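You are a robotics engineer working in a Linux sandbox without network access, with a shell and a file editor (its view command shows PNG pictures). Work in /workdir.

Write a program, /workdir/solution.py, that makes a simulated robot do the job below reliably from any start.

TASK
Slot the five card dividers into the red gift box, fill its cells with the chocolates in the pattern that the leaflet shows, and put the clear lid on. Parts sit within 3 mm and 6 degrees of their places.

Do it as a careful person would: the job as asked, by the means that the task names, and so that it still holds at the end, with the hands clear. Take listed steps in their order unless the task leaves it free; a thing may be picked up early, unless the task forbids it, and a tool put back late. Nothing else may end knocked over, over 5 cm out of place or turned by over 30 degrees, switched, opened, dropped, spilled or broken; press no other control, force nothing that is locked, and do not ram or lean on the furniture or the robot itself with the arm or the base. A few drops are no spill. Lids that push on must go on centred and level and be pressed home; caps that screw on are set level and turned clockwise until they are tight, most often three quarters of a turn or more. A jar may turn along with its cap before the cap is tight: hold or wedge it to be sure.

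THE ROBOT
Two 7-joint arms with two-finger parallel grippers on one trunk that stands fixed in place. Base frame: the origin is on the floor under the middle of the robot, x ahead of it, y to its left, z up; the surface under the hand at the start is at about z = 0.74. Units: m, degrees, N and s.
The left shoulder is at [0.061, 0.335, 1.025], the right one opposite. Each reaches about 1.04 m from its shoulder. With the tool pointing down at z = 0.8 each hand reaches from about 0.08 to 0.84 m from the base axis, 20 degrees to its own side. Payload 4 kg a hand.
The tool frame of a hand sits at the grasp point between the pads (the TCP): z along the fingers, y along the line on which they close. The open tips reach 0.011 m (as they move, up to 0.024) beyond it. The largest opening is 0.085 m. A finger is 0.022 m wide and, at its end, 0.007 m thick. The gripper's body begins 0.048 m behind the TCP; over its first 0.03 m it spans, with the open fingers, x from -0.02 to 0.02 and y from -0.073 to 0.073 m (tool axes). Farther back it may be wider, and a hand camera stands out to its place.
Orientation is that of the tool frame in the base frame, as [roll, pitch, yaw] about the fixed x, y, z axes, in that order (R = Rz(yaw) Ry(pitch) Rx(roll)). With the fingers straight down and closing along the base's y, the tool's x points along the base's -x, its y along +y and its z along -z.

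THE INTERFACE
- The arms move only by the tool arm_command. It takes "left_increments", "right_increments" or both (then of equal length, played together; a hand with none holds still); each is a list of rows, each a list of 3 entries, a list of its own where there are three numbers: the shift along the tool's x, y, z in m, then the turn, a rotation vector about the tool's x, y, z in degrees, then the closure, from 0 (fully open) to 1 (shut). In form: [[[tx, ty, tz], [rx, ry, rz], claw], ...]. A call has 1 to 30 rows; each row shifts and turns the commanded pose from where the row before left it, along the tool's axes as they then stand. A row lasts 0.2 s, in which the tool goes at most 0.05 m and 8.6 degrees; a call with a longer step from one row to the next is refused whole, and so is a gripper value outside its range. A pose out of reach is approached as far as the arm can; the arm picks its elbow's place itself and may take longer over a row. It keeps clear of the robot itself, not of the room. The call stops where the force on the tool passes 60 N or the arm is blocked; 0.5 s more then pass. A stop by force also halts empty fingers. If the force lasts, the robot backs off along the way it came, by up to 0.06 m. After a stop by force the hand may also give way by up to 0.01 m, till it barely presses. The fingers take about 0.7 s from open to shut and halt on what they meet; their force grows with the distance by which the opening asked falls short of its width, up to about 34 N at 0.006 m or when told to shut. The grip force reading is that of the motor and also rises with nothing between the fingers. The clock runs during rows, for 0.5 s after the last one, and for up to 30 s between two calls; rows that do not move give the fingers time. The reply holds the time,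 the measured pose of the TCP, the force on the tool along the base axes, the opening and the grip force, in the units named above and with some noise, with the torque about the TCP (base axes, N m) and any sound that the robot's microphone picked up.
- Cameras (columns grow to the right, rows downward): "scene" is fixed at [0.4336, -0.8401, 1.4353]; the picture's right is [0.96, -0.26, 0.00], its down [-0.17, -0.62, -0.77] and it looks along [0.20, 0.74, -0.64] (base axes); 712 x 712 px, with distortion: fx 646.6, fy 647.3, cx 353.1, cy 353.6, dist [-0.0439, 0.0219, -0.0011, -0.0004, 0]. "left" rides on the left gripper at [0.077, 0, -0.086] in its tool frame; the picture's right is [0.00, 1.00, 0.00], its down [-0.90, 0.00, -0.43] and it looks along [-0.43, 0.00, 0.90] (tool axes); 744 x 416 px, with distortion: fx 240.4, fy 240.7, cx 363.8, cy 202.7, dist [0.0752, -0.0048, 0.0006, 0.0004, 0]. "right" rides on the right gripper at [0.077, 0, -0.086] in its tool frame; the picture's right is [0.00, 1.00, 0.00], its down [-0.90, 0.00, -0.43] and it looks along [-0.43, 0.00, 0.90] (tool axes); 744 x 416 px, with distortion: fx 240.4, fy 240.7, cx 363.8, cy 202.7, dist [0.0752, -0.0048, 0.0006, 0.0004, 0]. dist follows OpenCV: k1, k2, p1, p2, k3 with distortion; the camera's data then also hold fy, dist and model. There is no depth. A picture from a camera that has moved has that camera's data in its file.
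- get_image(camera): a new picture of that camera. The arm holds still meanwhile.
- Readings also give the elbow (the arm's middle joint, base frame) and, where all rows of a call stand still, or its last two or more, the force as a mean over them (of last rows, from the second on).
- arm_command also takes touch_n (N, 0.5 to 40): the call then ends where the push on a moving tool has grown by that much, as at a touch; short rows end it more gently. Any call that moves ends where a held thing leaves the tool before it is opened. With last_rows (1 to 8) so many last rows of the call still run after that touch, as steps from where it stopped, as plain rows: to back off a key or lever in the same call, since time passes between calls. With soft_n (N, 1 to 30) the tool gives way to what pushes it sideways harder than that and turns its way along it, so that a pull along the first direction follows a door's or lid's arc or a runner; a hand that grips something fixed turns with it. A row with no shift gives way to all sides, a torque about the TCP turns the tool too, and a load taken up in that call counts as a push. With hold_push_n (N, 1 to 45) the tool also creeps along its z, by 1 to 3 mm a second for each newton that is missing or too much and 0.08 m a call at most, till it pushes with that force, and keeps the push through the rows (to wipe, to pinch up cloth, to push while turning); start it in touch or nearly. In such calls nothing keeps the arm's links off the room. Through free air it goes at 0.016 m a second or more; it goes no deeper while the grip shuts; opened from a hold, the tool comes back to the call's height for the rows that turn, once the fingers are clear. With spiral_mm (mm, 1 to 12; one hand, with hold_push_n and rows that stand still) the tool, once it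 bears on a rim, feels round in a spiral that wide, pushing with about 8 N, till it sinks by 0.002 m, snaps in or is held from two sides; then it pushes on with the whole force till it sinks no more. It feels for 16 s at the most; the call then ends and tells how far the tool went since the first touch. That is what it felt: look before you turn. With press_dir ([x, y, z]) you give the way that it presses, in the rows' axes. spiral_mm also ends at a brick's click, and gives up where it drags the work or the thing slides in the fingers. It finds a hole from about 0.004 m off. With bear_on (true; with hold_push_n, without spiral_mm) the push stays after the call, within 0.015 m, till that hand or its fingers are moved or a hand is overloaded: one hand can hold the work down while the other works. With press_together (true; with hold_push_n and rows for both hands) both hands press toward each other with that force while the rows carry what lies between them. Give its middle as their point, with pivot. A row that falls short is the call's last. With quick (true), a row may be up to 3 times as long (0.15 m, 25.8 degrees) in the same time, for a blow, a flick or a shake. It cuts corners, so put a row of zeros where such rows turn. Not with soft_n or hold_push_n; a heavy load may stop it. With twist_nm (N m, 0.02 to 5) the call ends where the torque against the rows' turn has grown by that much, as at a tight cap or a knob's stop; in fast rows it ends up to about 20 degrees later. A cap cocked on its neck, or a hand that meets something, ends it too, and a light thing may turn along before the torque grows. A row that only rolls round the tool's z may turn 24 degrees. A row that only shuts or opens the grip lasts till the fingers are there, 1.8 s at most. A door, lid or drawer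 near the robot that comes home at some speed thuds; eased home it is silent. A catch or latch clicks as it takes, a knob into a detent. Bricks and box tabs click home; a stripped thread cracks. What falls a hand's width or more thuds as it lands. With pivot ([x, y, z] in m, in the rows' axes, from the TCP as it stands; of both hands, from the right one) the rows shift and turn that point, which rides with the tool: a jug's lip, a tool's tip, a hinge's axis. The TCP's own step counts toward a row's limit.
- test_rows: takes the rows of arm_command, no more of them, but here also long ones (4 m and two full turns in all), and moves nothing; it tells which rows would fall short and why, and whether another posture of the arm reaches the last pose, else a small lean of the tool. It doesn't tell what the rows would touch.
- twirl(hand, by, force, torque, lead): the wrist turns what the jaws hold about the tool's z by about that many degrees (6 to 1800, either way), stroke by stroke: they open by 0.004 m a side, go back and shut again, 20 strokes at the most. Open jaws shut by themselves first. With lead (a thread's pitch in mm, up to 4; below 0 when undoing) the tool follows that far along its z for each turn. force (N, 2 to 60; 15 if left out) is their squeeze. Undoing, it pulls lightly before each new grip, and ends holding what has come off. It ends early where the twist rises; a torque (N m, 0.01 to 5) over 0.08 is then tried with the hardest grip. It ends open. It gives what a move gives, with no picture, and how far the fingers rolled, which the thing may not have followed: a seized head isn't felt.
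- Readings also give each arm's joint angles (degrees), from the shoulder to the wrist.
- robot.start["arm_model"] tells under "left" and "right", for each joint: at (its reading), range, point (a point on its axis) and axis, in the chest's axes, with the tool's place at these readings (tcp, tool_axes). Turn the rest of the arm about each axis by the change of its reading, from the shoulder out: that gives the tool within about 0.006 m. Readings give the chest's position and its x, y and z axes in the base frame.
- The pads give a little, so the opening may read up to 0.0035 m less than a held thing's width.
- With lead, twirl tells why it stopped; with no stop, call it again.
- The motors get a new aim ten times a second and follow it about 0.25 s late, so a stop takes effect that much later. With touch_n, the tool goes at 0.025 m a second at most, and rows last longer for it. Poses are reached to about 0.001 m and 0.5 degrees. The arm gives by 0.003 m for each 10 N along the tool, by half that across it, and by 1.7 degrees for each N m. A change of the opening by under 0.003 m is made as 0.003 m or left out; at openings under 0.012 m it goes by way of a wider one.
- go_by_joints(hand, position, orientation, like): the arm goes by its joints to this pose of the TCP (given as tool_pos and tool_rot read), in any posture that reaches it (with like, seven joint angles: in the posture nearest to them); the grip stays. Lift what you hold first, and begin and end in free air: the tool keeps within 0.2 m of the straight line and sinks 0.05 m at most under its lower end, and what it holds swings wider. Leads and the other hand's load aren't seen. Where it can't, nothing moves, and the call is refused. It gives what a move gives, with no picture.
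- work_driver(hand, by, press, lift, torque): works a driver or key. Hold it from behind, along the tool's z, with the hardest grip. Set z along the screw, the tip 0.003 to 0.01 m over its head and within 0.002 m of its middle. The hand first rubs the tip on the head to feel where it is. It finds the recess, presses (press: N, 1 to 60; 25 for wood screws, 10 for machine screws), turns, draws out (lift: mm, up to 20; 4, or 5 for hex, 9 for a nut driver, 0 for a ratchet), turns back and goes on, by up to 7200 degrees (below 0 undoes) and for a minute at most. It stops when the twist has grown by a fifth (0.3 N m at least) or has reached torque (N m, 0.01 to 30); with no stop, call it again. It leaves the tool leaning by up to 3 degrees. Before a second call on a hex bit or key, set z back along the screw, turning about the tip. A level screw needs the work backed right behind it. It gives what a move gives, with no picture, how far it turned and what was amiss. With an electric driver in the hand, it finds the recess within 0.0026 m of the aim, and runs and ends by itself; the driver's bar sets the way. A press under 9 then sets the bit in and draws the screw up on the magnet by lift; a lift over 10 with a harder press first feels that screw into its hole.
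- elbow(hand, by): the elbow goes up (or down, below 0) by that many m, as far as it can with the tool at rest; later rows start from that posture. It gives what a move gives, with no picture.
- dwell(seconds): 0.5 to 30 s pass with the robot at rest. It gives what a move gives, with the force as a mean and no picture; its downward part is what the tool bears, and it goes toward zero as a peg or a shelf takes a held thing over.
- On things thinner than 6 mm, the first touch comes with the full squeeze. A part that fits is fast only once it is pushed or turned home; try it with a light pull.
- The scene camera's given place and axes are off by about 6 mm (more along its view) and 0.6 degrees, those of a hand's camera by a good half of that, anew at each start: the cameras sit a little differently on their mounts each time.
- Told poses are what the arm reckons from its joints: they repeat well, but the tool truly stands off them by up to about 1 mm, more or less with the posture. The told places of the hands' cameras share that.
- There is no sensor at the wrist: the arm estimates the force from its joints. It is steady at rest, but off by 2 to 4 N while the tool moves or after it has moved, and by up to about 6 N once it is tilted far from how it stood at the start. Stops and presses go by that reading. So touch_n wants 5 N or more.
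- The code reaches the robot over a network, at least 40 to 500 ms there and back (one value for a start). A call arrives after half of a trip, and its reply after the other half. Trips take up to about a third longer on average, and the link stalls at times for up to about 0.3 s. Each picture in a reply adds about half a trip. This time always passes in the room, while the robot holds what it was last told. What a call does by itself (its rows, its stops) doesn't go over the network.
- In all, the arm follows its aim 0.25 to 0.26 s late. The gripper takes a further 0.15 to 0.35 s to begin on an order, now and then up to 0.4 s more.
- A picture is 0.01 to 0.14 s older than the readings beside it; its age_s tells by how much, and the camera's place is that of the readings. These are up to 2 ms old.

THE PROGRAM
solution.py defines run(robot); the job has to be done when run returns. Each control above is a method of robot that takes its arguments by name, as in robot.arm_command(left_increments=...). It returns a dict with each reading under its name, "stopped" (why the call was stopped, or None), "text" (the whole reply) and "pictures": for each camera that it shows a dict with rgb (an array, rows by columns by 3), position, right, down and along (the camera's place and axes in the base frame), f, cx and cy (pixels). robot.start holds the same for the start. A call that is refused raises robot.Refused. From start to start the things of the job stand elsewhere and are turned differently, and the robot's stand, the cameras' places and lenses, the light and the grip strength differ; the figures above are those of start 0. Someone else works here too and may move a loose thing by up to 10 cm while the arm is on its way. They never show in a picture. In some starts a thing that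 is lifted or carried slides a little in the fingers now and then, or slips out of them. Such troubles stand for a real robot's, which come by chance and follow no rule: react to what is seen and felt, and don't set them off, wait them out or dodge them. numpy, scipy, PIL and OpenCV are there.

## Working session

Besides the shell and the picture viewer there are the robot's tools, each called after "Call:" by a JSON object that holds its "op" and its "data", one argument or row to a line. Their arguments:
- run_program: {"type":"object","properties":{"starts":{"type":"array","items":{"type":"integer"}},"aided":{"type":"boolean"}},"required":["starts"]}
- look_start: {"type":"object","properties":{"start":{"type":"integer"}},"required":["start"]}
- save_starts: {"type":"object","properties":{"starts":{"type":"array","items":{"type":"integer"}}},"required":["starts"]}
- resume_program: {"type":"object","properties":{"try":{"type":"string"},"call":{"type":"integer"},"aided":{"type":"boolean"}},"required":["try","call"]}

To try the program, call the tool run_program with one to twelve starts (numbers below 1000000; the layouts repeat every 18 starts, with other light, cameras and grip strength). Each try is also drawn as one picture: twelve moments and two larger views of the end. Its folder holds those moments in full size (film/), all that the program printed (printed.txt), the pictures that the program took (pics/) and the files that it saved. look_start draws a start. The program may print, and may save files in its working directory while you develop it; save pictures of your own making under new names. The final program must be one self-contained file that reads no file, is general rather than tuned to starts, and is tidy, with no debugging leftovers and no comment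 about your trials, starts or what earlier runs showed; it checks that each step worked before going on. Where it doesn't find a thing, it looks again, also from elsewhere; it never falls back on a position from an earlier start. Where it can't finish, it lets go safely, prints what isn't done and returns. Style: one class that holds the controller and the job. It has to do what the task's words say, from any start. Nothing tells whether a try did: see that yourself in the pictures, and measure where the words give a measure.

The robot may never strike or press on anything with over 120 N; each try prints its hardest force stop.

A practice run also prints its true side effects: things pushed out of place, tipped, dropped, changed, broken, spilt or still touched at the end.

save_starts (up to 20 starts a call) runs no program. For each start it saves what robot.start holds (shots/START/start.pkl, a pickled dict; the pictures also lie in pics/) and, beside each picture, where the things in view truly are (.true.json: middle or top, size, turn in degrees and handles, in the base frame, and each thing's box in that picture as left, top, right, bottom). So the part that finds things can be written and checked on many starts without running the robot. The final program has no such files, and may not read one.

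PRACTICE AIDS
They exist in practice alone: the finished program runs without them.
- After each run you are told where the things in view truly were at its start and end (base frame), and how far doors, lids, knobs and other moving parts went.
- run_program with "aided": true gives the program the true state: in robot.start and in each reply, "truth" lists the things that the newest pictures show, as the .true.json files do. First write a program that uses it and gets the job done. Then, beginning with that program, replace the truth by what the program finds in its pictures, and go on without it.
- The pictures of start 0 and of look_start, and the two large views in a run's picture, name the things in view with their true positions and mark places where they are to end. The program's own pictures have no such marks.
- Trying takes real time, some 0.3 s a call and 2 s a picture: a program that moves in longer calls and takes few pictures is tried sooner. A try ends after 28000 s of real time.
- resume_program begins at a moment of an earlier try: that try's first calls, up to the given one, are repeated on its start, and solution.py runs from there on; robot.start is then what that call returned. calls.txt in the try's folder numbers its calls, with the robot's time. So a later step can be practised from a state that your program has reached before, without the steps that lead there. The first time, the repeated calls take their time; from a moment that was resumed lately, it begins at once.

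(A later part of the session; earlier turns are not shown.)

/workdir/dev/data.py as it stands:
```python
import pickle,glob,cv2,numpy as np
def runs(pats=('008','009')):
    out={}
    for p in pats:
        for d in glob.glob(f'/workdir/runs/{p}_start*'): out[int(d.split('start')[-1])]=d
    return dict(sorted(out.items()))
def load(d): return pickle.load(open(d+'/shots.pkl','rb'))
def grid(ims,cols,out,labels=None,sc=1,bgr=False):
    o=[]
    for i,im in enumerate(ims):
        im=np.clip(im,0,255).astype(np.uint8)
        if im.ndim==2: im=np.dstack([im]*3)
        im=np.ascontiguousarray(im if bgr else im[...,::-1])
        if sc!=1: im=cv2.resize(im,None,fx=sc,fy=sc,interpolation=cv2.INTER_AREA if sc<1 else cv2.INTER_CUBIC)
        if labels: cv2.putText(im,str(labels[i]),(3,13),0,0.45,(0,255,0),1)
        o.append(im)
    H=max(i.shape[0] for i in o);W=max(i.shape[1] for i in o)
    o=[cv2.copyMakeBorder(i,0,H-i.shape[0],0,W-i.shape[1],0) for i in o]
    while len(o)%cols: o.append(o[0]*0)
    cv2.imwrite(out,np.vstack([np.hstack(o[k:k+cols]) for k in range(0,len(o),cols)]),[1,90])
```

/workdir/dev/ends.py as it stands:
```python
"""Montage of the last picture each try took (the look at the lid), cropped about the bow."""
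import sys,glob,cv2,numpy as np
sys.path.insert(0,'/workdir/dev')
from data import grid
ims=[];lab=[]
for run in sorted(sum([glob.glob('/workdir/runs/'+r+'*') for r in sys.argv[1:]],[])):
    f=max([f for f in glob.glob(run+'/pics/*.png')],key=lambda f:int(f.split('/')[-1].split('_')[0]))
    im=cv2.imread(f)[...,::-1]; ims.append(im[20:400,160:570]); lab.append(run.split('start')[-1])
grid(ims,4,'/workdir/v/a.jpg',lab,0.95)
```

Call:
{"op": "run_program", "data": {
  "starts": [4000,4001,4002,4003,4004,4005,4006,4007,4008,4009,4010,4011]
}}

```text
start 4000: the program ran to its end; ended at 920 s after 706 calls; force stops 0; side effects: none; picture: runs/056_start4000/film.png
truly, at the start (base frame, m): red gift box middle [0.584, 0.142, 0.751], turned -89.0 degrees; long card divider middle [0.656, 0.358, 0.756], turned -74.0 degrees; long card divider middle [0.594, 0.341, 0.756], turned -74.0 degrees; short card divider middle [0.533, 0.323, 0.756], turned -74.0 degrees; short card divider middle [0.564, 0.332, 0.756], turned -74.0 degrees; short card divider middle [0.625, 0.349, 0.756], turned -74.0 degrees; dark chocolate middle [0.443, -0.071, 0.752], turned 41.0 degrees; dark chocolate middle [0.583, -0.093, 0.764], turned -108.0 degrees; dark chocolate middle [0.459, 0.223, 0.752], turned -5.0 degrees; dark chocolate middle [0.449, 0.053, 0.752], turned -159.0 degrees; raspberry chocolate middle [0.456, -0.003, 0.751], turned 87.0 degrees; raspberry chocolate middle [0.637, -0.21, 0.763], turned -71.0 degrees; raspberry chocolate middle [0.508, -0.3, 0.751], turned -129.0 degrees; raspberry chocolate middle [0.539, -0.23, 0.763], turned -81.0 degrees; white truffle middle [0.737, -0.095, 0.752], turned -43.0 degrees; white truffle middle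 [0.508, -0.158, 0.764], turned 65.0 degrees
truly, at the end (base frame, m): red gift box middle [0.584, 0.142, 0.751], turned -89.0 degrees; long card divider middle [0.604, 0.142, 0.752], turned -89.0 degrees; long card divider middle [0.564, 0.142, 0.752], turned -89.0 degrees; short card divider middle [0.584, 0.183, 0.752], turned 0.0 degrees; short card divider middle [0.584, 0.142, 0.752], turned -1.0 degrees; short card divider middle [0.585, 0.102, 0.752], turned -1.0 degrees; dark chocolate middle [0.544, 0.082, 0.756], turned 31.0 degrees; dark chocolate middle [0.622, 0.203, 0.756], turned -87.0 degrees; dark chocolate middle [0.583, 0.162, 0.756], turned -67.0 degrees; dark chocolate middle [0.585, 0.122, 0.756], turned -146.0 degrees; raspberry chocolate middle [0.583, 0.202, 0.755], turned 116.0 degrees; raspberry chocolate middle [0.545, 0.121, 0.755], turned -75.0 degrees; raspberry chocolate middle [0.624, 0.163, 0.755], turned -146.0 degrees; raspberry chocolate middle [0.584, 0.083, 0.755], turned -91.0 degrees; white truffle middle [0.625, 0.122, 0.756], turned 26.0 degrees; white truffle middle [0.543, 0.161, 0.756], turned 68.0 degrees

start 4001: the program ran to its end; ended at 760 s after 599 calls; force stops 0; side effects: none; picture: runs/056_start4001/film.png
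truly, at the start (base frame, m): red gift box middle [0.508, 0.084, 0.751], turned 135.0 degrees; long card divider middle [0.786, 0.298, 0.756], turned -57.0 degrees; long card divider middle [0.732, 0.264, 0.756], turned -57.0 degrees; short card divider middle [0.678, 0.229, 0.756], turned -57.0 degrees; short card divider middle [0.705, 0.247, 0.756], turned -57.0 degrees; short card divider middle [0.759, 0.281, 0.756], turned -57.0 degrees; dark chocolate middle [0.659, -0.17, 0.764], turned 141.0 degrees; dark chocolate middle [0.486, -0.199, 0.752], turned 105.0 degrees; dark chocolate middle [0.575, -0.177, 0.764], turned -92.0 degrees; dark chocolate middle [0.709, -0.447, 0.752], turned 5.0 degrees; raspberry chocolate middle [0.543, -0.308, 0.751], turned 64.0 degrees; raspberry chocolate middle [0.795, -0.436, 0.751], turned 159.0 degrees; raspberry chocolate middle [0.816, -0.163, 0.751], turned 112.0 degrees; raspberry chocolate middle [0.722, -0.349, 0.763], turned 108.0 degrees; white truffle middle [0.804, -0.292, 0.752], turned -124.0 degrees; white truffle middle [0.794, -0.384, 0.752], turned -146.0 degrees
truly, at the end (base frame, m): red gift box middle [0.509, 0.085, 0.751], turned 136.0 degrees; long card divider middle [0.523, 0.1, 0.752], turned -44.0 degrees; long card divider middle [0.495, 0.071, 0.752], turned -44.0 degrees; short card divider middle [0.509, 0.085, 0.752], turned -134.0 degrees; short card divider middle [0.48, 0.114, 0.752], turned -134.0 degrees; short card divider middle [0.538, 0.057, 0.752], turned -134.0 degrees; dark chocolate middle [0.494, 0.155, 0.756], turned 106.0 degrees; dark chocolate middle [0.523, 0.07, 0.756], turned 66.0 degrees; dark chocolate middle [0.524, 0.014, 0.756], turned -76.0 degrees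; dark chocolate middle [0.494, 0.098, 0.756], turned -37.0 degrees; raspberry chocolate middle [0.495, 0.043, 0.755], turned 82.0 degrees; raspberry chocolate middle [0.523, 0.128, 0.755], turned 161.0 degrees; raspberry chocolate middle [0.467, 0.126, 0.755], turned 106.0 degrees; raspberry chocolate middle [0.552, 0.042, 0.755], turned 134.0 degrees; white truffle middle [0.467, 0.072, 0.756], turned -125.0 degrees; white truffle middle [0.551, 0.1, 0.756], turned -145.0 degrees

start 4002: the program ran to its end; ended at 848 s after 631 calls; force stops 0; side effects: none; picture: runs/056_start4002/film.png
truly, at the start (base frame, m): red gift box middle [0.448, 0.066, 0.751], turned -178.0 degrees; long card divider middle [0.59, 0.315, 0.756], turned -120.0 degrees; long card divider middle [0.535, 0.347, 0.756], turned -120.0 degrees; short card divider middle [0.479, 0.379, 0.756], turned -120.0 degrees; short card divider middle [0.507, 0.363, 0.756], turned -120.0 degrees; short card divider middle [0.563, 0.331, 0.756], turned -120.0 degrees; dark chocolate middle [0.686, 0.187, 0.752], turned -87.0 degrees; dark chocolate middle [0.759, -0.351, 0.752], turned 132.0 degrees; dark chocolate middle [0.817, -0.174, 0.752], turned 141.0 degrees; dark chocolate middle [0.819, -0.058, 0.752], turned 78.0 degrees; raspberry chocolate middle [0.837, -0.003, 0.751], turned 91.0 degrees; raspberry chocolate middle [0.758, -0.01, 0.751], turned 159.0 degrees; raspberry chocolate middle [0.504, -0.275, 0.751], turned 91.0 degrees; raspberry chocolate middle [0.501, -0.209, 0.751], turned 6.0 degrees; white truffle middle [0.739, 0.093, 0.752], turned -13.0 degrees; white truffle middle [0.706, -0.082, 0.764], turned -141.0 degrees
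truly, at the end (base frame, m): red gift box middle [0.449, 0.067, 0.751], turned -178.0 degrees; long card divider middle [0.448, 0.087, 0.752], turned -178.0 degrees; long card divider middle [0.45, 0.046, 0.752], turned -178.0 degrees; short card divider middle [0.49, 0.068, 0.752], turned -88.0 degrees; short card divider middle [0.409, 0.065, 0.752], turned -88.0 degrees; short card divider middle [0.449, 0.066, 0.752], turned -88.0 degrees; dark chocolate middle [0.429, 0.066, 0.756], turned -56.0 degrees; dark chocolate middle [0.387, 0.106, 0.756], turned 111.0 degrees; dark chocolate middle [0.509, 0.029, 0.756], turned 122.0 degrees; dark chocolate middle [0.47, 0.068, 0.756], turned 64.0 degrees; raspberry chocolate middle [0.47, 0.027, 0.755], turned 48.0 degrees; raspberry chocolate middle [0.51, 0.07, 0.755], turned -180.0 degrees; raspberry chocolate middle [0.389, 0.065, 0.755], turned 95.0 degrees; raspberry chocolate middle [0.429, 0.107, 0.755], turned 2.0 degrees; white truffle middle [0.43, 0.026, 0.756], turned 13.0 degrees; white truffle middle [0.467, 0.108, 0.756], turned -149.0 degrees

start 4003: the program ran to its end; ended at 934 s after 682 calls; force stops 0; side effects: none; picture: runs/056_start4003/film.png
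truly, at the start (base frame, m): red gift box middle [0.593, 0.019, 0.751], turned 169.0 degrees; long card divider middle [0.706, 0.333, 0.756], turned -77.0 degrees; long card divider middle [0.644, 0.319, 0.756], turned -77.0 degrees; short card divider middle [0.582, 0.304, 0.756], turned -77.0 degrees; short card divider middle [0.613, 0.312, 0.756], turned -77.0 degrees; short card divider middle [0.675, 0.326, 0.756], turned -77.0 degrees; dark chocolate middle [0.765, -0.11, 0.752], turned -2.0 degrees; dark chocolate middle [0.497, -0.161, 0.752], turned -6.0 degrees; dark chocolate middle [0.605, 0.154, 0.752], turned -12.0 degrees; dark chocolate middle [0.664, -0.155, 0.764], turned -179.0 degrees; raspberry chocolate middle [0.464, -0.286, 0.751], turned 114.0 degrees; raspberry chocolate middle [0.561, -0.242, 0.763], turned -83.0 degrees; raspberry chocolate middle [0.76, -0.299, 0.751], turned 166.0 degrees; raspberry chocolate middle [0.511, -0.375, 0.751], turned -58.0 degrees; white truffle middle [0.668, -0.325, 0.764], turned 167.0 degrees; white truffle middle [0.752, -0.163, 0.752], turned 105.0 degrees
truly, at the end (base frame, m): red gift box middle [0.595, 0.018, 0.751], turned 169.0 degrees; long card divider middle [0.592, -0.002, 0.752], turned -12.0 degrees; long card divider middle [0.599, 0.038, 0.752], turned -11.0 degrees; short card divider middle [0.596, 0.018, 0.752], turned -101.0 degrees; short card divider middle [0.556, 0.026, 0.752], turned 79.0 degrees; short card divider middle [0.635, 0.009, 0.752], turned -101.0 degrees; dark chocolate middle [0.543, 0.069, 0.756], turned 1.0 degrees; dark chocolate middle [0.613, 0.013, 0.756], turned -65.0 degrees; dark chocolate middle [0.645, -0.033, 0.756], turned 16.0 degrees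; dark chocolate middle [0.574, 0.022, 0.756], turned -175.0 degrees; raspberry chocolate middle [0.653, 0.008, 0.755], turned 116.0 degrees; raspberry chocolate middle [0.606, -0.025, 0.755], turned -69.0 degrees; raspberry chocolate middle [0.583, 0.061, 0.755], turned 109.0 degrees; raspberry chocolate middle [0.536, 0.03, 0.755], turned -54.0 degrees; white truffle middle [0.623, 0.053, 0.756], turned 166.0 degrees; white truffle middle [0.568, -0.018, 0.756], turned 108.0 degrees

start 4004: the program ran to its end; ended at 782 s after 588 calls; force stops 0; side effects: none; picture: runs/056_start4004/film.png
truly, at the start (base frame, m): red gift box middle [0.596, -0.077, 0.751], turned -86.0 degrees; long card divider middle [0.699, 0.245, 0.756], turned -66.0 degrees; long card divider middle [0.64, 0.219, 0.756], turned -66.0 degrees; short card divider middle [0.582, 0.193, 0.756], turned -66.0 degrees; short card divider middle [0.611, 0.206, 0.756], turned -66.0 degrees; short card divider middle [0.67, 0.232, 0.756], turned -66.0 degrees; dark chocolate middle [0.506, -0.391, 0.757], turned -149.0 degrees; dark chocolate middle [0.736, -0.42, 0.752], turned -72.0 degrees; dark chocolate middle [0.472, -0.124, 0.752], turned 51.0 degrees; dark chocolate middle [0.445, -0.39, 0.752], turned 104.0 degrees; raspberry chocolate middle [0.757, -0.357, 0.751], turned 10.0 degrees; raspberry chocolate middle [0.568, -0.466, 0.751], turned -83.0 degrees; raspberry chocolate middle [0.485, -0.212, 0.751], turned -159.0 degrees; raspberry chocolate middle [0.763, -0.119, 0.751], turned -141.0 degrees; white truffle middle [0.496, -0.442, 0.752], turned -64.0 degrees; white truffle middle [0.676, -0.283, 0.764], turned -37.0 degrees
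truly, at the end (base frame, m): red gift box middle [0.597, -0.076, 0.751], turned -86.0 degrees; long card divider middle [0.618, -0.075, 0.752], turned -86.0 degrees; long card divider middle [0.577, -0.078, 0.752], turned -86.0 degrees; short card divider middle [0.597, -0.077, 0.752], turned 5.0 degrees; short card divider middle [0.595, -0.036, 0.752], turned 4.0 degrees; short card divider middle [0.6, -0.117, 0.752], turned 5.0 degrees; dark chocolate middle [0.596, -0.057, 0.756], turned -115.0 degrees; dark chocolate middle [0.633, -0.014, 0.756], turned -104.0 degrees; dark chocolate middle [0.599, -0.097, 0.756], turned 51.0 degrees; dark chocolate middle [0.56, -0.139, 0.756], turned 99.0 degrees; raspberry chocolate middle [0.636, -0.054, 0.755], turned 2.0 degrees; raspberry chocolate middle [0.595, -0.016, 0.755], turned -121.0 degrees; raspberry chocolate middle [0.558, -0.099, 0.755], turned -160.0 degrees; raspberry chocolate middle [0.6, -0.136, 0.755], turned -148.0 degrees; white truffle middle [0.638, -0.095, 0.756], turned -57.0 degrees; gold praline middle [0.641, -0.134, 0.756], turned 44.0 degrees

start 4005: the program ran to its end; ended at 808 s after 540 calls; force stops 0; side effects: none; picture: runs/056_start4005/film.png
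truly, at the start (base frame, m): red gift box middle [0.576, 0.035, 0.751], turned -21.0 degrees; long card divider middle [0.711, 0.265, 0.756], turned -67.0 degrees; long card divider middle [0.652, 0.24, 0.756], turned -67.0 degrees; short card divider middle [0.593, 0.215, 0.756], turned -67.0 degrees; short card divider middle [0.623, 0.227, 0.756], turned -67.0 degrees; short card divider middle [0.681, 0.252, 0.756], turned -67.0 degrees; dark chocolate middle [0.518, -0.419, 0.752], turned -149.0 degrees; dark chocolate middle [0.752, -0.419, 0.752], turned 128.0 degrees; dark chocolate middle [0.793, -0.348, 0.752], turned -137.0 degrees; dark chocolate middle [0.727, -0.191, 0.764], turned 69.0 degrees; raspberry chocolate middle [0.605, -0.286, 0.763], turned -90.0 degrees; raspberry chocolate middle [0.489, -0.217, 0.751], turned 166.0 degrees; raspberry chocolate middle [0.632, -0.13, 0.751], turned -44.0 degrees; raspberry chocolate middle [0.543, -0.17, 0.751], turned -56.0 degrees; white truffle middle [0.693, -0.134, 0.752], turned -12.0 degrees; white truffle middle [0.541, -0.218, 0.752], turned 104.0 degrees
truly, at the end (base frame, m): red gift box middle [0.576, 0.035, 0.751], turned -21.0 degrees; long card divider middle [0.583, 0.054, 0.752], turned -21.0 degrees; long card divider middle [0.568, 0.016, 0.752], turned -21.0 degrees; short card divider middle [0.538, 0.05, 0.752], turned -111.0 degrees; short card divider middle [0.575, 0.035, 0.752], turned -111.0 degrees; short card divider middle [0.614, 0.021, 0.752], turned -111.0 degrees; dark chocolate middle [0.616, -0.025, 0.756], turned 176.0 degrees; dark chocolate middle [0.557, 0.042, 0.756], turned 158.0 degrees; dark chocolate middle [0.594, 0.027, 0.756], turned -139.0 degrees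; dark chocolate middle [0.534, 0.094, 0.756], turned 99.0 degrees; raspberry chocolate middle [0.571, 0.079, 0.755], turned -79.0 degrees; raspberry chocolate middle [0.52, 0.057, 0.755], turned 167.0 degrees; raspberry chocolate middle [0.631, 0.013, 0.755], turned -27.0 degrees; raspberry chocolate middle [0.58, -0.011, 0.755], turned -104.0 degrees; white truffle middle [0.608, 0.065, 0.756], turned 6.0 degrees; white truffle middle [0.542, 0.005, 0.756], turned 60.0 degrees

start 4006: the program ran to its end; ended at 940 s after 627 calls; force stops 0; side effects: none; picture: runs/056_start4006/film.png
truly, at the start (base frame, m): red gift box middle [0.613, 0.145, 0.751], turned 113.0 degrees; long card divider middle [0.703, 0.351, 0.756], turned -116.0 degrees; long card divider middle [0.646, 0.379, 0.756], turned -116.0 degrees; short card divider middle [0.588, 0.407, 0.756], turned -116.0 degrees; short card divider middle [0.617, 0.393, 0.756], turned -116.0 degrees; short card divider middle [0.674, 0.365, 0.756], turned -116.0 degrees; dark chocolate middle [0.482, -0.043, 0.752], turned -64.0 degrees; dark chocolate middle [0.547, -0.176, 0.764], turned 70.0 degrees; dark chocolate middle [0.545, -0.298, 0.752], turned 95.0 degrees; dark chocolate middle [0.442, -0.171, 0.752], turned 21.0 degrees; raspberry chocolate middle [0.688, -0.324, 0.751], turned 30.0 degrees; raspberry chocolate middle [0.453, -0.229, 0.751], turned 50.0 degrees; raspberry chocolate middle [0.451, 0.083, 0.751], turned 72.0 degrees; raspberry chocolate middle [0.63, -0.134, 0.763], turned 47.0 degrees; white truffle middle [0.758, -0.207, 0.752], turned -175.0 degrees; white truffle middle [0.661, -0.224, 0.764], turned 143.0 degrees
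truly, at the end (base frame, m): red gift box middle [0.613, 0.143, 0.751], turned 113.0 degrees; long card divider middle [0.631, 0.151, 0.752], turned -67.0 degrees; long card divider middle [0.594, 0.136, 0.752], turned -67.0 degrees; short card divider middle [0.628, 0.107, 0.752], turned -158.0 degrees; short card divider middle [0.613, 0.143, 0.752], turned -158.0 degrees; short card divider middle [0.597, 0.181, 0.752], turned -158.0 degrees; dark chocolate middle [0.62, 0.125, 0.756], turned -99.0 degrees; dark chocolate middle [0.626, 0.214, 0.756], turned 23.0 degrees; dark chocolate middle [0.604, 0.162, 0.756], turned 83.0 degrees; dark chocolate middle [0.6, 0.073, 0.756], turned 38.0 degrees; raspberry chocolate middle [0.64, 0.177, 0.755], turned -54.0 degrees; raspberry chocolate middle [0.636, 0.088, 0.755], turned 54.0 degrees; raspberry chocolate middle [0.583, 0.109, 0.755], turned 71.0 degrees; raspberry chocolate middle [0.589, 0.198, 0.755], turned 47.0 degrees; white truffle middle [0.657, 0.143, 0.756], turned -118.0 degrees; white truffle middle [0.567, 0.146, 0.756], turned 145.0 degrees

start 4007: the program ran to its end; ended at 805 s after 603 calls; force stops 0; side effects: none; picture: runs/056_start4007/film.png
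truly, at the start (base frame, m): red gift box middle [0.595, 0.063, 0.751], turned 21.0 degrees; long card divider middle [0.718, 0.292, 0.756], turned -95.0 degrees; long card divider middle [0.655, 0.298, 0.756], turned -95.0 degrees; short card divider middle [0.591, 0.304, 0.756], turned -95.0 degrees; short card divider middle [0.623, 0.301, 0.756], turned -95.0 degrees; short card divider middle [0.686, 0.295, 0.756], turned -95.0 degrees; dark chocolate middle [0.491, -0.232, 0.752], turned 71.0 degrees; dark chocolate middle [0.437, 0.03, 0.752], turned -158.0 degrees; dark chocolate middle [0.615, -0.323, 0.764], turned -116.0 degrees; dark chocolate middle [0.447, -0.136, 0.752], turned -27.0 degrees; raspberry chocolate middle [0.544, -0.087, 0.756], turned 166.0 degrees; raspberry chocolate middle [0.656, -0.417, 0.751], turned 176.0 degrees; raspberry chocolate middle [0.757, -0.243, 0.751], turned -78.0 degrees; raspberry chocolate middle [0.583, -0.409, 0.751], turned -27.0 degrees; white truffle middle [0.665, -0.068, 0.752], turned -166.0 degrees; white truffle middle [0.493, -0.3, 0.752], turned -8.0 degrees
truly, at the end (base frame, m): red gift box middle [0.596, 0.064, 0.751], turned 21.0 degrees; long card divider middle [0.603, 0.045, 0.752], turned -159.0 degrees; long card divider middle [0.589, 0.083, 0.752], turned -159.0 degrees; short card divider middle [0.596, 0.064, 0.752], turned -69.0 degrees; short card divider middle [0.634, 0.078, 0.752], turned -69.0 degrees; short card divider middle [0.558, 0.05, 0.752], turned -70.0 degrees; dark chocolate middle [0.526, 0.08, 0.756], turned 49.0 degrees; dark chocolate middle [0.665, 0.047, 0.756], turned 159.0 degrees; dark chocolate middle [0.614, 0.07, 0.756], turned -124.0 degrees; dark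 chocolate middle [0.577, 0.057, 0.756], turned -20.0 degrees; raspberry chocolate middle [0.564, 0.095, 0.755], turned -157.0 degrees; raspberry chocolate middle [0.627, 0.033, 0.755], turned 140.0 degrees; raspberry chocolate middle [0.54, 0.042, 0.755], turned -81.0 degrees; raspberry chocolate middle [0.652, 0.086, 0.755], turned 23.0 degrees; white truffle middle [0.6, 0.108, 0.756], turned -129.0 degrees; white truffle middle [0.592, 0.02, 0.756], turned 11.0 degrees

start 4008: the program ran to its end; ended at 913 s after 687 calls; force stops 0; side effects: none; picture: runs/056_start4008/film.png
truly, at the start (base frame, m): red gift box middle [0.646, 0.077, 0.751], turned -92.0 degrees; long card divider middle [0.644, 0.278, 0.756], turned -89.0 degrees; long card divider middle [0.58, 0.277, 0.756], turned -89.0 degrees; short card divider middle [0.516, 0.276, 0.756], turned -89.0 degrees; short card divider middle [0.548, 0.277, 0.756], turned -89.0 degrees; short card divider middle [0.612, 0.278, 0.756], turned -89.0 degrees; dark chocolate middle [0.775, -0.076, 0.757], turned -31.0 degrees; dark chocolate middle [0.811, -0.022, 0.752], turned -135.0 degrees; dark chocolate middle [0.668, -0.07, 0.764], turned -109.0 degrees; dark chocolate middle [0.513, 0.104, 0.752], turned -22.0 degrees; raspberry chocolate middle [0.747, -0.257, 0.763], turned -142.0 degrees; raspberry chocolate middle [0.513, -0.022, 0.751], turned -40.0 degrees; raspberry chocolate middle [0.674, -0.323, 0.751], turned -33.0 degrees; raspberry chocolate middle [0.756, -0.344, 0.751], turned -104.0 degrees; white truffle middle [0.588, -0.243, 0.764], turned -116.0 degrees; white truffle middle [0.577, -0.16, 0.764], turned 162.0 degrees
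truly, at the end (base frame, m): red gift box middle [0.646, 0.076, 0.751], turned -92.0 degrees; long card divider middle [0.666, 0.074, 0.752], turned -92.0 degrees; long card divider middle [0.626, 0.076, 0.752], turned -92.0 degrees; short card divider middle [0.645, 0.035, 0.752], turned -2.0 degrees; short card divider middle [0.647, 0.115, 0.752], turned -2.0 degrees; dark chocolate middle [0.646, 0.095, 0.756], turned 13.0 degrees; dark chocolate middle [0.605, 0.015, 0.756], turned -134.0 degrees; dark chocolate middle [0.687, 0.135, 0.756], turned -76.0 degrees; dark chocolate middle [0.646, 0.055, 0.756], turned -4.0 degrees; raspberry chocolate middle [0.647, 0.135, 0.755], turned -140.0 degrees; raspberry chocolate middle [0.606, 0.056, 0.755], turned -29.0 degrees; raspberry chocolate middle [0.645, 0.015, 0.755], turned -65.0 degrees; raspberry chocolate middle [0.686, 0.093, 0.755], turned -37.0 degrees; white truffle middle [0.685, 0.053, 0.756], turned -116.0 degrees; white truffle middle [0.607, 0.096, 0.756], turned 168.0 degrees; gold praline middle [0.608, 0.135, 0.756], turned 163.0 degrees

start 4009: the program ran to its end; ended at 1124 s after 705 calls; force stops 0; side effects: none; picture: runs/056_start4009/film.png
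truly, at the start (base frame, m): red gift box middle [0.536, 0.089, 0.751], turned -109.0 degrees; long card divider middle [0.725, 0.319, 0.756], turned -72.0 degrees; long card divider middle [0.664, 0.3, 0.756], turned -72.0 degrees; short card divider middle [0.603, 0.281, 0.756], turned -72.0 degrees; short card divider middle [0.633, 0.29, 0.756], turned -72.0 degrees; short card divider middle [0.694, 0.31, 0.756], turned -72.0 degrees; dark chocolate middle [0.735, -0.093, 0.752], turned -72.0 degrees; dark chocolate middle [0.758, -0.195, 0.752], turned -122.0 degrees; dark chocolate middle [0.563, -0.141, 0.764], turned 79.0 degrees; dark chocolate middle [0.731, -0.249, 0.752], turned 38.0 degrees; raspberry chocolate middle [0.503, -0.212, 0.751], turned -97.0 degrees; raspberry chocolate middle [0.464, -0.067, 0.751], turned 176.0 degrees; raspberry chocolate middle [0.569, -0.06, 0.751], turned 140.0 degrees; raspberry chocolate middle [0.644, -0.293, 0.763], turned -117.0 degrees; white truffle middle [0.57, -0.382, 0.752], turned -152.0 degrees; white truffle middle [0.459, -0.283, 0.752], turned -60.0 degrees
truly, at the end (base frame, m): red gift box middle [0.537, 0.088, 0.751], turned -109.0 degrees; long card divider middle [0.556, 0.082, 0.752], turned -109.0 degrees; long card divider middle [0.517, 0.095, 0.752], turned 71.0 degrees; short card divider middle [0.55, 0.126, 0.752], turned -19.0 degrees; short card divider middle [0.523, 0.05, 0.752], turned -19.0 degrees; dark chocolate middle [0.53, 0.07, 0.756], turned -83.0 degrees; dark chocolate middle [0.593, 0.13, 0.756], turned -135.0 degrees; dark chocolate middle [0.543, 0.107, 0.756], turned 67.0 degrees; dark chocolate middle [0.479, 0.045, 0.756], turned 67.0 degrees; raspberry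 chocolate middle [0.556, 0.144, 0.755], turned -75.0 degrees; raspberry chocolate middle [0.58, 0.095, 0.755], turned 169.0 degrees; raspberry chocolate middle [0.517, 0.031, 0.755], turned 129.0 degrees; raspberry chocolate middle [0.492, 0.083, 0.755], turned -108.0 degrees; white truffle middle [0.568, 0.056, 0.756], turned 163.0 degrees; white truffle middle [0.506, 0.12, 0.756], turned -63.0 degrees; gold praline middle [0.518, 0.158, 0.756], turned -110.0 degrees

start 4010: the program ran to its end; ended at 914 s after 573 calls; force stops 0; side effects: none; picture: runs/056_start4010/film.png
truly, at the start (base frame, m): red gift box middle [0.435, 0.193, 0.751], turned 109.0 degrees; long card divider middle [0.733, 0.3, 0.756], turned -74.0 degrees; long card divider middle [0.671, 0.283, 0.756], turned -74.0 degrees; short card divider middle [0.609, 0.266, 0.756], turned -74.0 degrees; short card divider middle [0.64, 0.275, 0.756], turned -74.0 degrees; short card divider middle [0.702, 0.292, 0.756], turned -74.0 degrees; dark chocolate middle [0.488, -0.195, 0.752], turned -128.0 degrees; dark chocolate middle [0.729, -0.191, 0.752], turned 91.0 degrees; dark chocolate middle [0.505, -0.026, 0.752], turned -37.0 degrees; dark chocolate middle [0.563, -0.376, 0.752], turned 7.0 degrees; raspberry chocolate middle [0.572, -0.018, 0.751], turned -56.0 degrees; raspberry chocolate middle [0.734, -0.36, 0.751], turned -123.0 degrees; raspberry chocolate middle [0.73, -0.093, 0.751], turned 177.0 degrees; raspberry chocolate middle [0.474, -0.321, 0.751], turned -115.0 degrees; white truffle middle [0.781, -0.31, 0.754], turned -118.0 degrees; white truffle middle [0.565, -0.262, 0.764], turned 109.0 degrees
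truly, at the end (base frame, m): red gift box middle [0.435, 0.195, 0.751], turned 109.0 degrees; long card divider middle [0.454, 0.202, 0.752], turned -71.0 degrees; long card divider middle [0.416, 0.189, 0.752], turned -71.0 degrees; short card divider middle [0.435, 0.196, 0.752], turned -162.0 degrees; short card divider middle [0.422, 0.234, 0.752], turned -162.0 degrees; short card divider middle [0.448, 0.158, 0.752], turned -161.0 degrees; dark chocolate middle [0.442, 0.176, 0.756], turned -99.0 degrees; dark chocolate middle [0.454, 0.265, 0.756], turned -115.0 degrees; dark chocolate middle [0.429, 0.213, 0.756], turned -36.0 degrees; dark chocolate middle [0.418, 0.126, 0.756], turned -31.0 degrees; raspberry chocolate middle [0.404, 0.164, 0.755], turned -50.0 degrees; raspberry chocolate middle [0.467, 0.227, 0.755], turned -76.0 degrees; raspberry chocolate middle [0.456, 0.138, 0.755], turned 179.0 degrees; raspberry chocolate middle [0.417, 0.251, 0.755], turned -109.0 degrees; white truffle middle [0.479, 0.19, 0.756], turned -163.0 degrees; white truffle middle [0.391, 0.201, 0.756], turned 107.0 degrees

start 4011: the program ran to its end; ended at 730 s after 559 calls; force stops 0; side effects: none; picture: runs/056_start4011/film.png
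truly, at the start (base frame, m): red gift box middle [0.485, 0.173, 0.751], turned -1.0 degrees; long card divider middle [0.633, 0.414, 0.756], turned -59.0 degrees; long card divider middle [0.579, 0.381, 0.756], turned -59.0 degrees; short card divider middle [0.524, 0.348, 0.756], turned -59.0 degrees; short card divider middle [0.551, 0.365, 0.756], turned -59.0 degrees; short card divider middle [0.606, 0.398, 0.756], turned -59.0 degrees; dark chocolate middle [0.76, -0.105, 0.752], turned -37.0 degrees; dark chocolate middle [0.475, -0.022, 0.752], turned 177.0 degrees; dark chocolate middle [0.556, -0.012, 0.752], turned -58.0 degrees; dark chocolate middle [0.502, -0.101, 0.752], turned -175.0 degrees; raspberry chocolate middle [0.648, -0.01, 0.751], turned -14.0 degrees; raspberry chocolate middle [0.49, -0.143, 0.751], turned -171.0 degrees; raspberry chocolate middle [0.501, -0.329, 0.751], turned -22.0 degrees; raspberry chocolate middle [0.463, -0.212, 0.751], turned 136.0 degrees; white truffle middle [0.694, -0.098, 0.764], turned -23.0 degrees; white truffle middle [0.693, -0.295, 0.764], turned -139.0 degrees
truly, at the end (base frame, m): red gift box middle [0.486, 0.174, 0.751], turned -1.0 degrees; long card divider middle [0.485, 0.153, 0.752], turned -1.0 degrees; long card divider middle [0.486, 0.194, 0.752], turned -1.0 degrees; short card divider middle [0.485, 0.174, 0.752], turned -91.0 degrees; short card divider middle [0.526, 0.173, 0.752], turned -91.0 degrees; short card divider middle [0.445, 0.174, 0.752], turned -91.0 degrees; dark chocolate middle [0.545, 0.134, 0.756], turned -57.0 degrees; dark chocolate middle [0.426, 0.215, 0.756], turned 148.0 degrees; dark chocolate middle [0.505, 0.173, 0.756], turned -62.0 degrees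; dark chocolate middle [0.465, 0.174, 0.756], turned 149.0 degrees; raspberry chocolate middle [0.505, 0.135, 0.755], turned -5.0 degrees; raspberry chocolate middle [0.426, 0.175, 0.755], turned -149.0 degrees; raspberry chocolate middle [0.545, 0.172, 0.755], turned -18.0 degrees; raspberry chocolate middle [0.465, 0.214, 0.755], turned 144.0 degrees; white truffle middle [0.506, 0.213, 0.756], turned -21.0 degrees; white truffle middle [0.465, 0.134, 0.756], turned -134.0 degrees
```

```bash
cd /workdir/dev; python rep4.py 056; python rep_tilt.py 056; python ends.py 056; ls ../runs | tail -3
```

```text
4000 cells 12 worst 2.5 push 5 lid [0, 0, 0, 2] | 360:G22
4001 cells 12 worst 1.6 push 5 lid [-2, 1, 0, 3] | 
4002 cells 12 worst 2.1 push 1 lid [0, -2, 0, 1] | 
4003 cells 12 worst 1.9 push 1 lid [1, 2, 0, 1] | 92:SLIP 110:stray 120:edges 124:SLIP 132:edges 135:meeting 458:SLIP
4004 cells 12 worst 1.8 push 1 lid [-2, 0, 0, 1] | 310:G22
4005 cells 12 worst 1.8 push 0 lid [1, 0, 0, 2] | 
4006 cells 12 worst 1.9 push 5 lid [-1, 1, 0, 2] | 
4007 cells 12 worst 1.9 push 1 lid [0, -1, 0, 1] | 350:touch5
4008 cells 12 worst 2.4 push 7 lid [-2, 0, 0, 2] | 
4009 cells 12 worst 1.3 push 0 lid [-1, 1, 0, 2] | 20:SLIP 40:stray 48:edges 51:meeting 297:SLIP 586:SLIP
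4010 cells 12 worst 1.3 push 0 lid [-1, 1, 0, 1] | 
4011 cells 12 worst 1.6 push 2 lid [0, 0, 1, 1] | 196:touch4
4000  (0.2),(0.6),(1.0)
4001  (-0.3),(0.1),(0.8)
4002  (2.9),(3.1),(-0.3)
4003  92:STOPPED 124:STOPPED (-1.3),(-0.7),(0.1) 458:STOPPED
4004  (-2.4),(-0.6),(-3.9)>(-0.9),(-0.2),(-1.7)
4005  (-1.1),(-0.4),(0.4)
4006  (0.6),(-0.5),(-2.1)
4007  (0.6),(-3.6),(6.0)>(1.6),(-3.7),(0.6)
4008  (-0.7),(0.2),(-0.9)
4009  20:STOPPED (-0.8),(-0.5),(1.3) 297:STOPPED 586:STOPPED
4010  (-4.8),(1.4),(0.7)>(-4.4),(-2.6),(-1.3)>(-0.9),(-1.5),(0.8)
4011  (0.8),(0.4),(0.1)
056_start4009
056_start4010
056_start4011
```

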